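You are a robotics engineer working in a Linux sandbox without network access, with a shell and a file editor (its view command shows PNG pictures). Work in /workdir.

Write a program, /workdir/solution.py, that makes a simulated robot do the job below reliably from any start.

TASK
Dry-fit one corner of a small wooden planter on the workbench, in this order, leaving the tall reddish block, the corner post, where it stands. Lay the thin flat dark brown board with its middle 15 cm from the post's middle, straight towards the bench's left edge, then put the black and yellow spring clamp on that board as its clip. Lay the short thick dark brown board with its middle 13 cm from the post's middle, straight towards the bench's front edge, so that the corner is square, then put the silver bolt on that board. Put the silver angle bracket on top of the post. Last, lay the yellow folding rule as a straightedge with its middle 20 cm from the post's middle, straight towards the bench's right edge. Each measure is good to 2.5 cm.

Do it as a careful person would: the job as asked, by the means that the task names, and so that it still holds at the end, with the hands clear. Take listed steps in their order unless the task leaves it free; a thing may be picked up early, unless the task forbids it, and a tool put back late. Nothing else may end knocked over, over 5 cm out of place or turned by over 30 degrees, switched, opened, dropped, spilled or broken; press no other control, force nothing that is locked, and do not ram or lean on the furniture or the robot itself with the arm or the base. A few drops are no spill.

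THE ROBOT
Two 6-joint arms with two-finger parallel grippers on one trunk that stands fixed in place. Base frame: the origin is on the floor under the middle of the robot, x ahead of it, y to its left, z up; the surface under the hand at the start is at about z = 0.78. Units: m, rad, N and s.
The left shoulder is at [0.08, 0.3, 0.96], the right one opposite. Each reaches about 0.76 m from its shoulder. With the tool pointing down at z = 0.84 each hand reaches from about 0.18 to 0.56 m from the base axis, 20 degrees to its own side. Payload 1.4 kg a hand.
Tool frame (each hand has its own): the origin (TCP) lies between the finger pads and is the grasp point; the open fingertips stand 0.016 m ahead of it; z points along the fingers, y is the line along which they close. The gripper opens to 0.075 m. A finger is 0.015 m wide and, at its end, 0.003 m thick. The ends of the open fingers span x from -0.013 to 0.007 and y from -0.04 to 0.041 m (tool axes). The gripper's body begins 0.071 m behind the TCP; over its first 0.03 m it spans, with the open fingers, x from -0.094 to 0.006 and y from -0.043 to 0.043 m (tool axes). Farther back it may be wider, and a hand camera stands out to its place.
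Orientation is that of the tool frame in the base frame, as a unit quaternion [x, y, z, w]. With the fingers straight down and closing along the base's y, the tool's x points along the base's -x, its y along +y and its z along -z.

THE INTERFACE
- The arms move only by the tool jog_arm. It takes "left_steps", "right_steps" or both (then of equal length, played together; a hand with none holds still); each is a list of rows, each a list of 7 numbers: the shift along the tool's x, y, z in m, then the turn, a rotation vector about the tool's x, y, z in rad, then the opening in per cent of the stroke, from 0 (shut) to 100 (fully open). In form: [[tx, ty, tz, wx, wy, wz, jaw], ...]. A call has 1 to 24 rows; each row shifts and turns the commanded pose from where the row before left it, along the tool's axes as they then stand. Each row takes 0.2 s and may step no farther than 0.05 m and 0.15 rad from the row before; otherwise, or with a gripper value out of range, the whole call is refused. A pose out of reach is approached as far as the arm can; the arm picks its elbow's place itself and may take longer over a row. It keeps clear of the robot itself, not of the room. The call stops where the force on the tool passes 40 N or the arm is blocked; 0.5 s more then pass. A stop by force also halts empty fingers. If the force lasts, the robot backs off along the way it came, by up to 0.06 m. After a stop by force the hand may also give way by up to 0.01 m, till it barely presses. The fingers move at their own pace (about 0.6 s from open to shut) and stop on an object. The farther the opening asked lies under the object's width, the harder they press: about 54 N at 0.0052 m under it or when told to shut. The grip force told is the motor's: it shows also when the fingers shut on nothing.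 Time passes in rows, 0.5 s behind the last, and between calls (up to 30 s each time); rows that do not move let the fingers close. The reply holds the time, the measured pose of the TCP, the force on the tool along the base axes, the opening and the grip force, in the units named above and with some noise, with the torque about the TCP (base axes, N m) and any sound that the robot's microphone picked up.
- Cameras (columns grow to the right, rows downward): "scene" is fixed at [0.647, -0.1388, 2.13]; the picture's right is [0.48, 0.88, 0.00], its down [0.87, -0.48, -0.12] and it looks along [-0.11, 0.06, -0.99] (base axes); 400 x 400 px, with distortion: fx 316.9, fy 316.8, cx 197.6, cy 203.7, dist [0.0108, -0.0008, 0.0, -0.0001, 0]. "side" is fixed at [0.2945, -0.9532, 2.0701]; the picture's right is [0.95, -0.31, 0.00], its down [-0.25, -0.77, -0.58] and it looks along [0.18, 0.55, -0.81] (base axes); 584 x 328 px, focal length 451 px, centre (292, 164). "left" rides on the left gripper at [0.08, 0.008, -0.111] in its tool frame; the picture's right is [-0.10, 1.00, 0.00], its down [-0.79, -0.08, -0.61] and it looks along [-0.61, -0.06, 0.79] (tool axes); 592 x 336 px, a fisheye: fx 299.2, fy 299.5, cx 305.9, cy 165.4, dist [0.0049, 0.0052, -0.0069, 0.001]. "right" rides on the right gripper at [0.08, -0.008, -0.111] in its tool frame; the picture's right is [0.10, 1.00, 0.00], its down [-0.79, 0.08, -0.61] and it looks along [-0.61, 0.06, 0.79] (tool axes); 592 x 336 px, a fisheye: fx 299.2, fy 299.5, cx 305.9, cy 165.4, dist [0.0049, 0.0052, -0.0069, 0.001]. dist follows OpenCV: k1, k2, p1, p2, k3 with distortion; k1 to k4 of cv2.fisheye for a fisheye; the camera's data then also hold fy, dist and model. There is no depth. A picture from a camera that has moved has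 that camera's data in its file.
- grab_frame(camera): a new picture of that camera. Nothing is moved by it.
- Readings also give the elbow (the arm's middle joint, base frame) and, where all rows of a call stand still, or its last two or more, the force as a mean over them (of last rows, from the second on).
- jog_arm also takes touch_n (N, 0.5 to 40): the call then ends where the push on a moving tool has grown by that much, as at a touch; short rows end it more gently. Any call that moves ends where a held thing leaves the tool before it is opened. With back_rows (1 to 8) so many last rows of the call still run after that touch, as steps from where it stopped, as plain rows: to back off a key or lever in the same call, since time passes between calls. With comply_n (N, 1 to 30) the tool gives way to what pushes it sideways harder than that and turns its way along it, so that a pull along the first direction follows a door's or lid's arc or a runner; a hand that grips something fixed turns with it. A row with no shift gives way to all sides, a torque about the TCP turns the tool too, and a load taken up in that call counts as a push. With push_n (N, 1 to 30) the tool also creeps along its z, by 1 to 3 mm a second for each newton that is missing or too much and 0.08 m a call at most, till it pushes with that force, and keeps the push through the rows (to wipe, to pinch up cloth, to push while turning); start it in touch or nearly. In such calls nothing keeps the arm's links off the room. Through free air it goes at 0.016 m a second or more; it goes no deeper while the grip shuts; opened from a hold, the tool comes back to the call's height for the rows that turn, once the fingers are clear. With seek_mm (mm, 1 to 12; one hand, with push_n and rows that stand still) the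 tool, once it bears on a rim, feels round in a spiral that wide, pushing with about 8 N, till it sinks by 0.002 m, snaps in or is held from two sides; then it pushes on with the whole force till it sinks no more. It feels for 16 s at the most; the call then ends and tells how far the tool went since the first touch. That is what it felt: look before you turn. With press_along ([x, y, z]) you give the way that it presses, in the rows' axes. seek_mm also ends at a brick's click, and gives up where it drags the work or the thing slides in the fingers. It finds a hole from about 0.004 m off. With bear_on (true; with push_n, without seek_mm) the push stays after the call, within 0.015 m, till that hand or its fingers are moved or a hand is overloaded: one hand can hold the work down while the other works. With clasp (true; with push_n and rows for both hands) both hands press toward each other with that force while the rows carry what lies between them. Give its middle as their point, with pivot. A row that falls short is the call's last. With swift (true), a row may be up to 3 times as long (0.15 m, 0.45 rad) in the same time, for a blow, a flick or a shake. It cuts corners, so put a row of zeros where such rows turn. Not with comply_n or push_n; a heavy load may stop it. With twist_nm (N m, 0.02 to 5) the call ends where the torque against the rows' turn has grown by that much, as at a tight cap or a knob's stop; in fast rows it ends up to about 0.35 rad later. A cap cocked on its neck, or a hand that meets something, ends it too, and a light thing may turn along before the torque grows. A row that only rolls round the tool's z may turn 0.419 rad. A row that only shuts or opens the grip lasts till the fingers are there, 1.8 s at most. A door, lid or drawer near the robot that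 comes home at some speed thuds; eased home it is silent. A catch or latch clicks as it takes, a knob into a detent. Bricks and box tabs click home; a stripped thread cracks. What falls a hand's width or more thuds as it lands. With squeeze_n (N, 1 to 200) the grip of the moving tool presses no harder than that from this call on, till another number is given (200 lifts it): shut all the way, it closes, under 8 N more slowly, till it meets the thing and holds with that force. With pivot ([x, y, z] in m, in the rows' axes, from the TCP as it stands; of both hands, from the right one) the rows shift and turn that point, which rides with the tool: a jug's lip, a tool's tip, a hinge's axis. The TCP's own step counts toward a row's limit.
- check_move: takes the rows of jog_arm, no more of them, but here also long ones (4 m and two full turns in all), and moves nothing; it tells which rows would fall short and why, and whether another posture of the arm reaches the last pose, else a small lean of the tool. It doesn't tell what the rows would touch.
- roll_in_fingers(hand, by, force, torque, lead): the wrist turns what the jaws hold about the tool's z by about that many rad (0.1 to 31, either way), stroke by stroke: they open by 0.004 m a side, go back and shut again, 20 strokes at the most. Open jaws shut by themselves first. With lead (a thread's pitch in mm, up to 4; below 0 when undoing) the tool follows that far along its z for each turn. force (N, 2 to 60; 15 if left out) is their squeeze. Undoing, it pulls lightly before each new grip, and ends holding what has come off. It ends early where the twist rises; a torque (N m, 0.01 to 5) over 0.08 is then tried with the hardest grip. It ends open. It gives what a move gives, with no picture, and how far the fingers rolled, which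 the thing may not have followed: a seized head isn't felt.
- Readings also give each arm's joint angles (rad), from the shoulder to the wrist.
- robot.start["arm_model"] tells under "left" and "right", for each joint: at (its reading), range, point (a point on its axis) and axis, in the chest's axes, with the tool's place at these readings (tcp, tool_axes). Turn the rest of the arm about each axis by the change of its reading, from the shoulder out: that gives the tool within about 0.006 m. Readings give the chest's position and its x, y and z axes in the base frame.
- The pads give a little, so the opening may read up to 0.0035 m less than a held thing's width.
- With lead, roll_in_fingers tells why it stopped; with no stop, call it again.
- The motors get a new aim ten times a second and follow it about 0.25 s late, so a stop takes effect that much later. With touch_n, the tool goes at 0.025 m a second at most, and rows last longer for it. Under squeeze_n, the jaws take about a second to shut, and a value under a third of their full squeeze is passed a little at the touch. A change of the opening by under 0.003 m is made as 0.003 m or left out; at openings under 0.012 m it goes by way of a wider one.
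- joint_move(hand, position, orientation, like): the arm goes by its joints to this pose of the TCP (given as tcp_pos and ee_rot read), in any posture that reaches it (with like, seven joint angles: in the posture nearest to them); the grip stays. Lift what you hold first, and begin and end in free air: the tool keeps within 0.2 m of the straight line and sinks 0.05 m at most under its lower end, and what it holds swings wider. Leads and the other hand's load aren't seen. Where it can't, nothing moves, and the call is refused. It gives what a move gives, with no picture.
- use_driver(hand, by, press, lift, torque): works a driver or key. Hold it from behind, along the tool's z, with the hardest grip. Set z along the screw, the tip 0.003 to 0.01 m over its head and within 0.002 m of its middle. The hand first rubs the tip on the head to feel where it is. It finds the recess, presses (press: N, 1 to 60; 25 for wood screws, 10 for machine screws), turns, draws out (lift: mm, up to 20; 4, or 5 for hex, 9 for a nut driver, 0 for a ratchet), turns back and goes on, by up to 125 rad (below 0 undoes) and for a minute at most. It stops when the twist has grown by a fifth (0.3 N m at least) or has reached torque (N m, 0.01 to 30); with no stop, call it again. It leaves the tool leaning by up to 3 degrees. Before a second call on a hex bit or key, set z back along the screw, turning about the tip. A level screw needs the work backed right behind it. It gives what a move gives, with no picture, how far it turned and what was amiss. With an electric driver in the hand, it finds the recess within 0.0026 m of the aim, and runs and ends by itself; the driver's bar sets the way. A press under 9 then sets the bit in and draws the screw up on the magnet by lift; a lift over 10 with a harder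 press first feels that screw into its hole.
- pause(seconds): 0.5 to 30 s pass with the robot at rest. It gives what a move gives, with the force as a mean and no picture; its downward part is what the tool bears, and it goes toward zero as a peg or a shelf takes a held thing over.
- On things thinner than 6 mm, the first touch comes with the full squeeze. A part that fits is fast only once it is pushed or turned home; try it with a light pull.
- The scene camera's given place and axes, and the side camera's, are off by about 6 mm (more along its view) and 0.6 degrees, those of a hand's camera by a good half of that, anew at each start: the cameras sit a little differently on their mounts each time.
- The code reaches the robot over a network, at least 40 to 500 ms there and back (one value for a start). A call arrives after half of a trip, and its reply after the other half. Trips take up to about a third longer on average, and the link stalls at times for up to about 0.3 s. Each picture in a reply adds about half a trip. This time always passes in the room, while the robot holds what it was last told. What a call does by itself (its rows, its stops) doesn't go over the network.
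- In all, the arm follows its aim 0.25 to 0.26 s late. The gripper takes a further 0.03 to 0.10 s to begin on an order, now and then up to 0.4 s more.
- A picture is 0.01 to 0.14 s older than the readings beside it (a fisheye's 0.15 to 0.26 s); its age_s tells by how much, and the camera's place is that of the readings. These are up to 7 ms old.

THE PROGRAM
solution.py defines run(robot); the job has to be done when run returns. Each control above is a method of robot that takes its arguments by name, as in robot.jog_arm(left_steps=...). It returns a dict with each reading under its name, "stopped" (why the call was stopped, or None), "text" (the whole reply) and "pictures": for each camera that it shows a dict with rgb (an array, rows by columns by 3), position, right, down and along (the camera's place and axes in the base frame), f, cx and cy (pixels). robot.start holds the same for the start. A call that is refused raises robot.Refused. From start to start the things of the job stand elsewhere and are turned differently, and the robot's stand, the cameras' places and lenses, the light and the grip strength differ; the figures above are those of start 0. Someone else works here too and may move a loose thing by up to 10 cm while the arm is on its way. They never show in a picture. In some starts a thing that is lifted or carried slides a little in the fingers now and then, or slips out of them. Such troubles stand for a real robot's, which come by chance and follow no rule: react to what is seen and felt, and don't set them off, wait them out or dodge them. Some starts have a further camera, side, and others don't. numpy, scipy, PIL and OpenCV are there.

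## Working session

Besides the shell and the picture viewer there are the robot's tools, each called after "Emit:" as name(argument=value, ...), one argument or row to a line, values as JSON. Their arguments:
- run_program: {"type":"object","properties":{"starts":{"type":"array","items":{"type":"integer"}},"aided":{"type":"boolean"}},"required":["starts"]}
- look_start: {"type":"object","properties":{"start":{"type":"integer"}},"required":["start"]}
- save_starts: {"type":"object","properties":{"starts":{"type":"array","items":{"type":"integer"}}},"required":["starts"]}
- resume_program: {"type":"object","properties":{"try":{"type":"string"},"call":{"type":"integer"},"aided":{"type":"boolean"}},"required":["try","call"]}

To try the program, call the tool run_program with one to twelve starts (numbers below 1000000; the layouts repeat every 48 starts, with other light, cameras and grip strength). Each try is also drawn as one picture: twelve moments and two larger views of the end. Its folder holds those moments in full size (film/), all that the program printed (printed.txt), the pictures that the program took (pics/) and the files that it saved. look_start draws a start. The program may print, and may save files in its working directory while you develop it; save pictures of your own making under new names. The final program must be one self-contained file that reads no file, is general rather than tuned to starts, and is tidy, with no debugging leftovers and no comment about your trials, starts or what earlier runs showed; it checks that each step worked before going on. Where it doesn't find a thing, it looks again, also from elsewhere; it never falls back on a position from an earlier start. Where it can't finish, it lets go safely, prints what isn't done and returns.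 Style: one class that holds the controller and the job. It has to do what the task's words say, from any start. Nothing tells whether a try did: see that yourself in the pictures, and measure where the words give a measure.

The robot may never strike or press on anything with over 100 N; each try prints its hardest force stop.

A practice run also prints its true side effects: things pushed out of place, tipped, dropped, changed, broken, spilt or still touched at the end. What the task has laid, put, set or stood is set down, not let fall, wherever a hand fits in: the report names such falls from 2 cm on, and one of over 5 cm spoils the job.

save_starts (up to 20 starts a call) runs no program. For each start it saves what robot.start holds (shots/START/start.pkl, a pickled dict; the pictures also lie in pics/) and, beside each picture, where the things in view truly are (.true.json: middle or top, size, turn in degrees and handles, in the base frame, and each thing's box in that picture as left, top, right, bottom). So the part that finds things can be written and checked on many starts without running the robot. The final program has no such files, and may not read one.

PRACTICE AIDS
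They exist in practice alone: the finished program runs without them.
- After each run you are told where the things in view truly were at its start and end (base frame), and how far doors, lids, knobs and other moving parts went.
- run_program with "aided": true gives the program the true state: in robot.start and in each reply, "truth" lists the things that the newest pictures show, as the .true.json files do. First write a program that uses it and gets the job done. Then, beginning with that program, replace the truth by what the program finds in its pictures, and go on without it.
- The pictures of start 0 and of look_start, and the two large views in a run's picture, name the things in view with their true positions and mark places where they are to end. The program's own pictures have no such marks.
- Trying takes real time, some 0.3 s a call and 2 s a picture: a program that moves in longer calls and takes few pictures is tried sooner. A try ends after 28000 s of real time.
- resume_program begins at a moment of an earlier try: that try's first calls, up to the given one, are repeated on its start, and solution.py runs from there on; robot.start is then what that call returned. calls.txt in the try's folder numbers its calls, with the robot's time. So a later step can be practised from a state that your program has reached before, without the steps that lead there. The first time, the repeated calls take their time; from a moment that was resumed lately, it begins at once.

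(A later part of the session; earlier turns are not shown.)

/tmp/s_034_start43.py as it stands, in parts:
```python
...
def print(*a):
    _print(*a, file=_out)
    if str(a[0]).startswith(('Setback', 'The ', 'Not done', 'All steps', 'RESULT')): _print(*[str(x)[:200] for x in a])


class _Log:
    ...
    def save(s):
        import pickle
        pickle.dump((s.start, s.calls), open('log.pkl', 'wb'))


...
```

View /workdir/runs/038_start46/film.png

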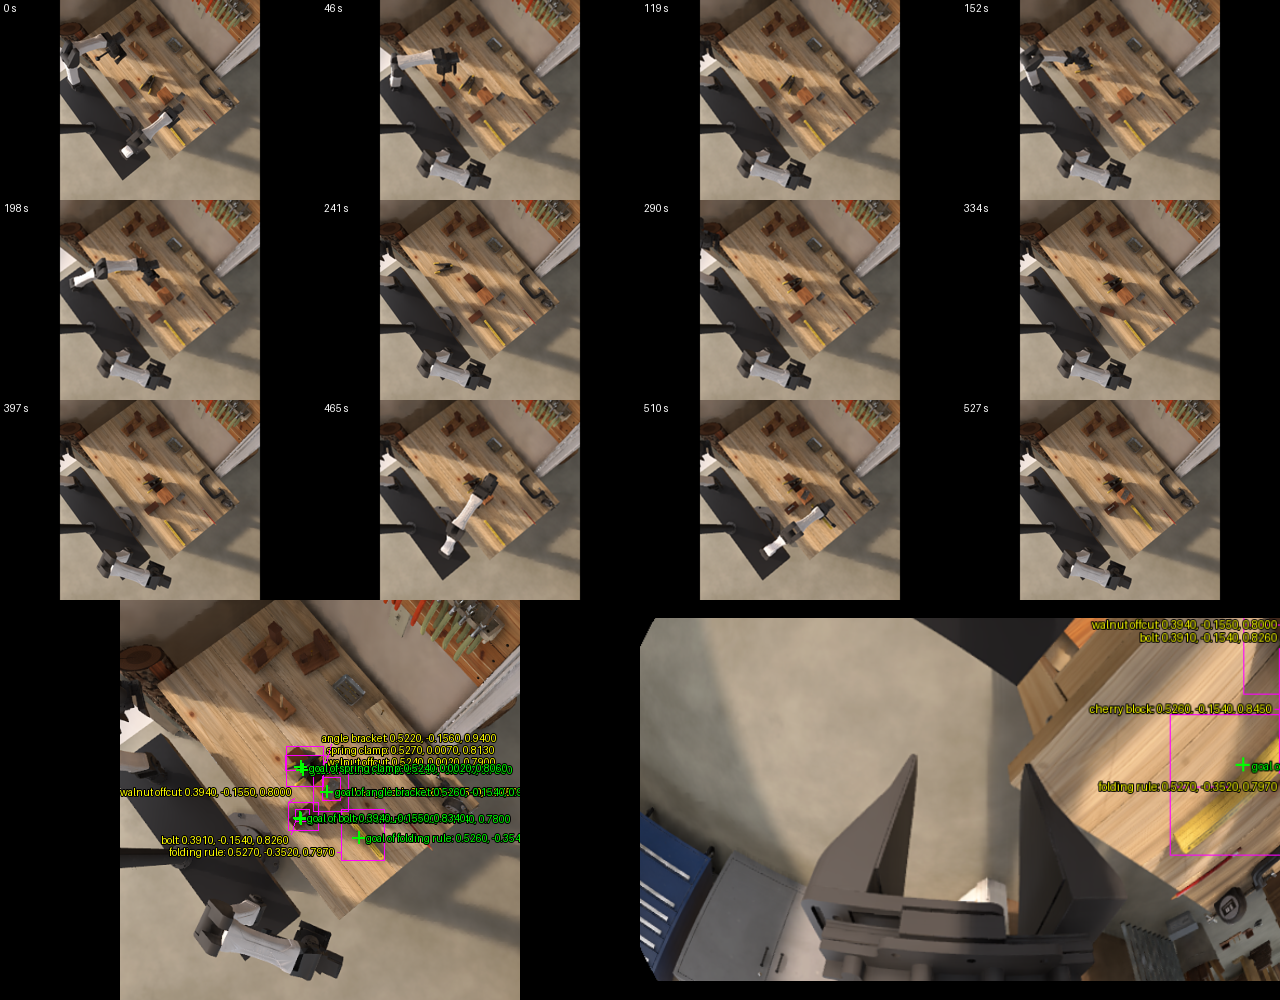

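```bash
cd /workdir; python - <<'EOF'
import numpy as np
D={45:((.554,-.05),(.552,.1),(.422,-.052),(.557,-.249)),46:((.526,-.154),(.524,.002),(.394,-.155),(.527,-.352)),47:((.541,.109),(.538,.269),(.403,.106),(.545,-.088)),331:((.591,.072),(.585,.222),(.458,.073),(.578,-.132)),326:((.741,.125),(.739,.277),(.61,.127),(.737,-.072))}
for s,v in D.items():
    v=np.array(v); print(s,(np.linalg.norm(v[1:]-v[0]-[(0,.15),(-.13,0),(0,-.2)],axis=1)*1e3).round(0))
EOF
cat runs/038_start46/printed.txt; grep -n -i "left the tool\|stopped" runs/038_start46/calls.txt | cut -c1-200; head -5 runs/038_start46/calls.txt | cut -c1-200; ls runs/038_start46/film; ls runs/038_start46/pics | grep png | tr '\n' ' '; cmp solution.py runs/038_start46/solution.py && echo "same file"; grep -n "open(\|truth\|pickle\|import " solution.py; awk 'length>120' solution.py | wc -l
```

```text
45 [2. 3. 3.]
46 [6. 2. 2.]
47 [10.  9.  5.]
331 [ 6.  3. 14.]
326 [3. 2. 5.]
Setback: stopped in row 5 (left hand): the held thing left the tool; the commanded pose is now the measured one
Setback: stopped in row 4 (right hand): the held thing left the tool; the commanded pose is now the measured one
All steps are done and measured.
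1 14.1 s jog_arm
2 14.3 s grab_frame
3 14.6 s grab_frame
4 31.4 s jog_arm
5 32.7 s pause
00_0s.png
01_46s.png
02_119s.png
03_152s.png
04_198s.png
05_241s.png
06_290s.png
07_334s.png
08_397s.png
09_465s.png
10_510s.png
11_527s.png
000_left.png 000_right.png 000_scene.png 000_side.png 003_scene.png 004_scene.png 008_left.png 012_left.png 017_left.png 021_left.png 026_right.png 030_right.png 035_right.png 039_right.png 042_scene.png 043_scene.png 047_left.png 060_left.png 069_left.png 072_scene.png 073_scene.png 078_left.png 087_left.png 098_scene.png 099_scene.png 102_left.png 114_scene.png 115_scene.png 118_left.png 122_left.png 130_left.png 138_left.png 142_scene.png 143_scene.png 146_right.png 154_right.png 163_scene.png 164_scene.png 167_right.png 176_right.png 183_scene.png 184_scene.png 187_right.png 199_scene.png 200_scene.png 203_right.png 206_right.png 215_right.png 223_right.png 225_scene.png 226_scene.png 229_right.png 238_right.png 246_right.png 248_scene.png 249_scene.png 252_right.png 261_right.png 270_scene.png 271_scene.png same file
8:from contextlib import suppress
9:from functools import cache
10:from itertools import combinations, product
11:from types import SimpleNamespace as Record
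13:import cv2
14:import numpy as np
15:from scipy.sparse.csgraph import dijkstra
16:from scipy.spatial import ConvexHull
17:from scipy.spatial.transform import Rotation
0
```

```bash
cd /workdir; python - <<'EOF'
from PIL import Image, ImageDraw
n=['102_left','122_left','187_right','206_right','223_right','246_right']
m=Image.new('RGB',(1184,1008))
for i,k in enumerate(n):
    im=Image.open(f'runs/038_start46/pics/{k}.png').convert('RGB'); ImageDraw.Draw(im).text((30,5),k,fill=(0,255,0)); m.paste(im,(i%2*592,i//2*336))
m.save('view/final46.png')
EOF
```

```text
(no output)
```

View /workdir/view/final46.png

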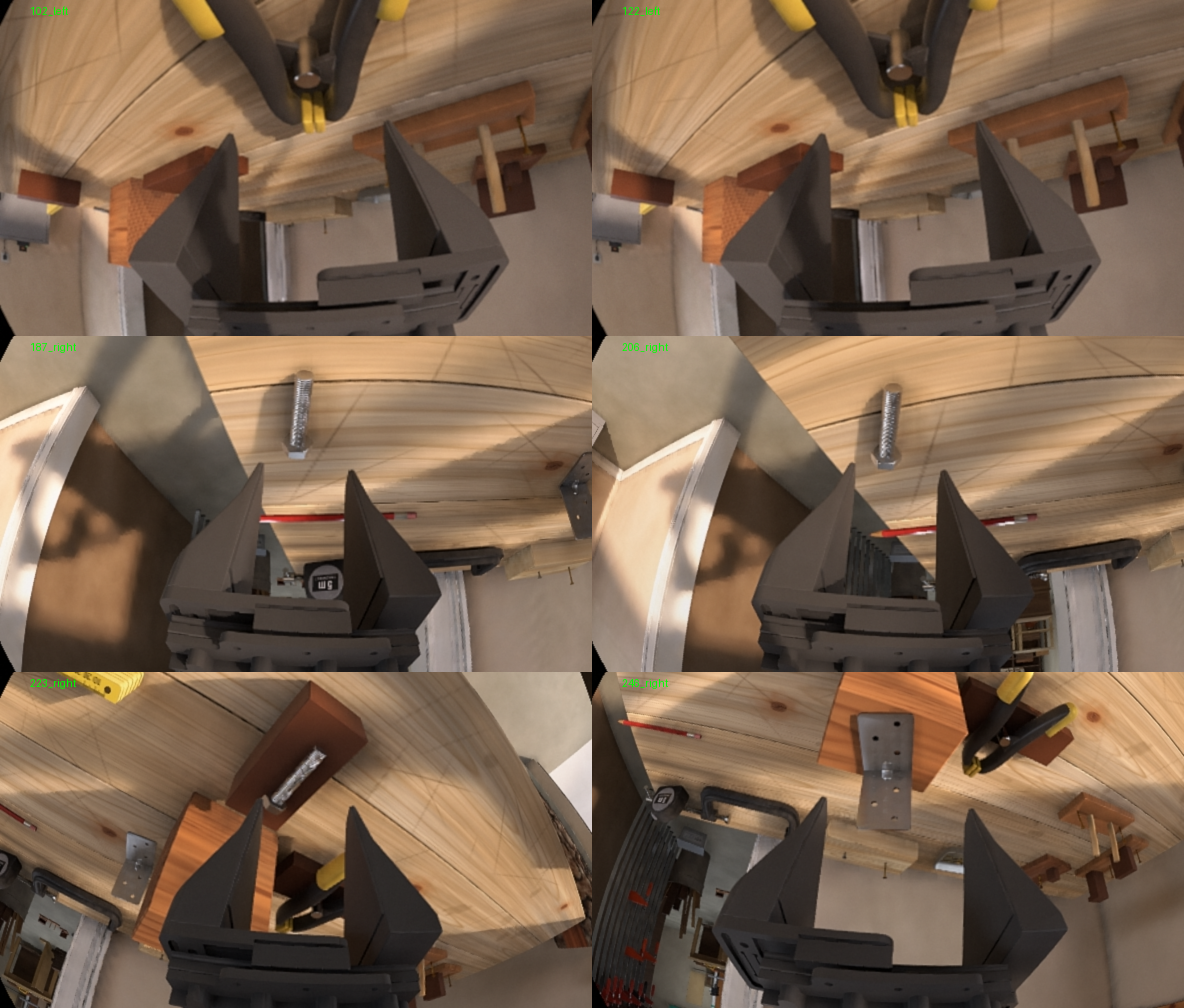

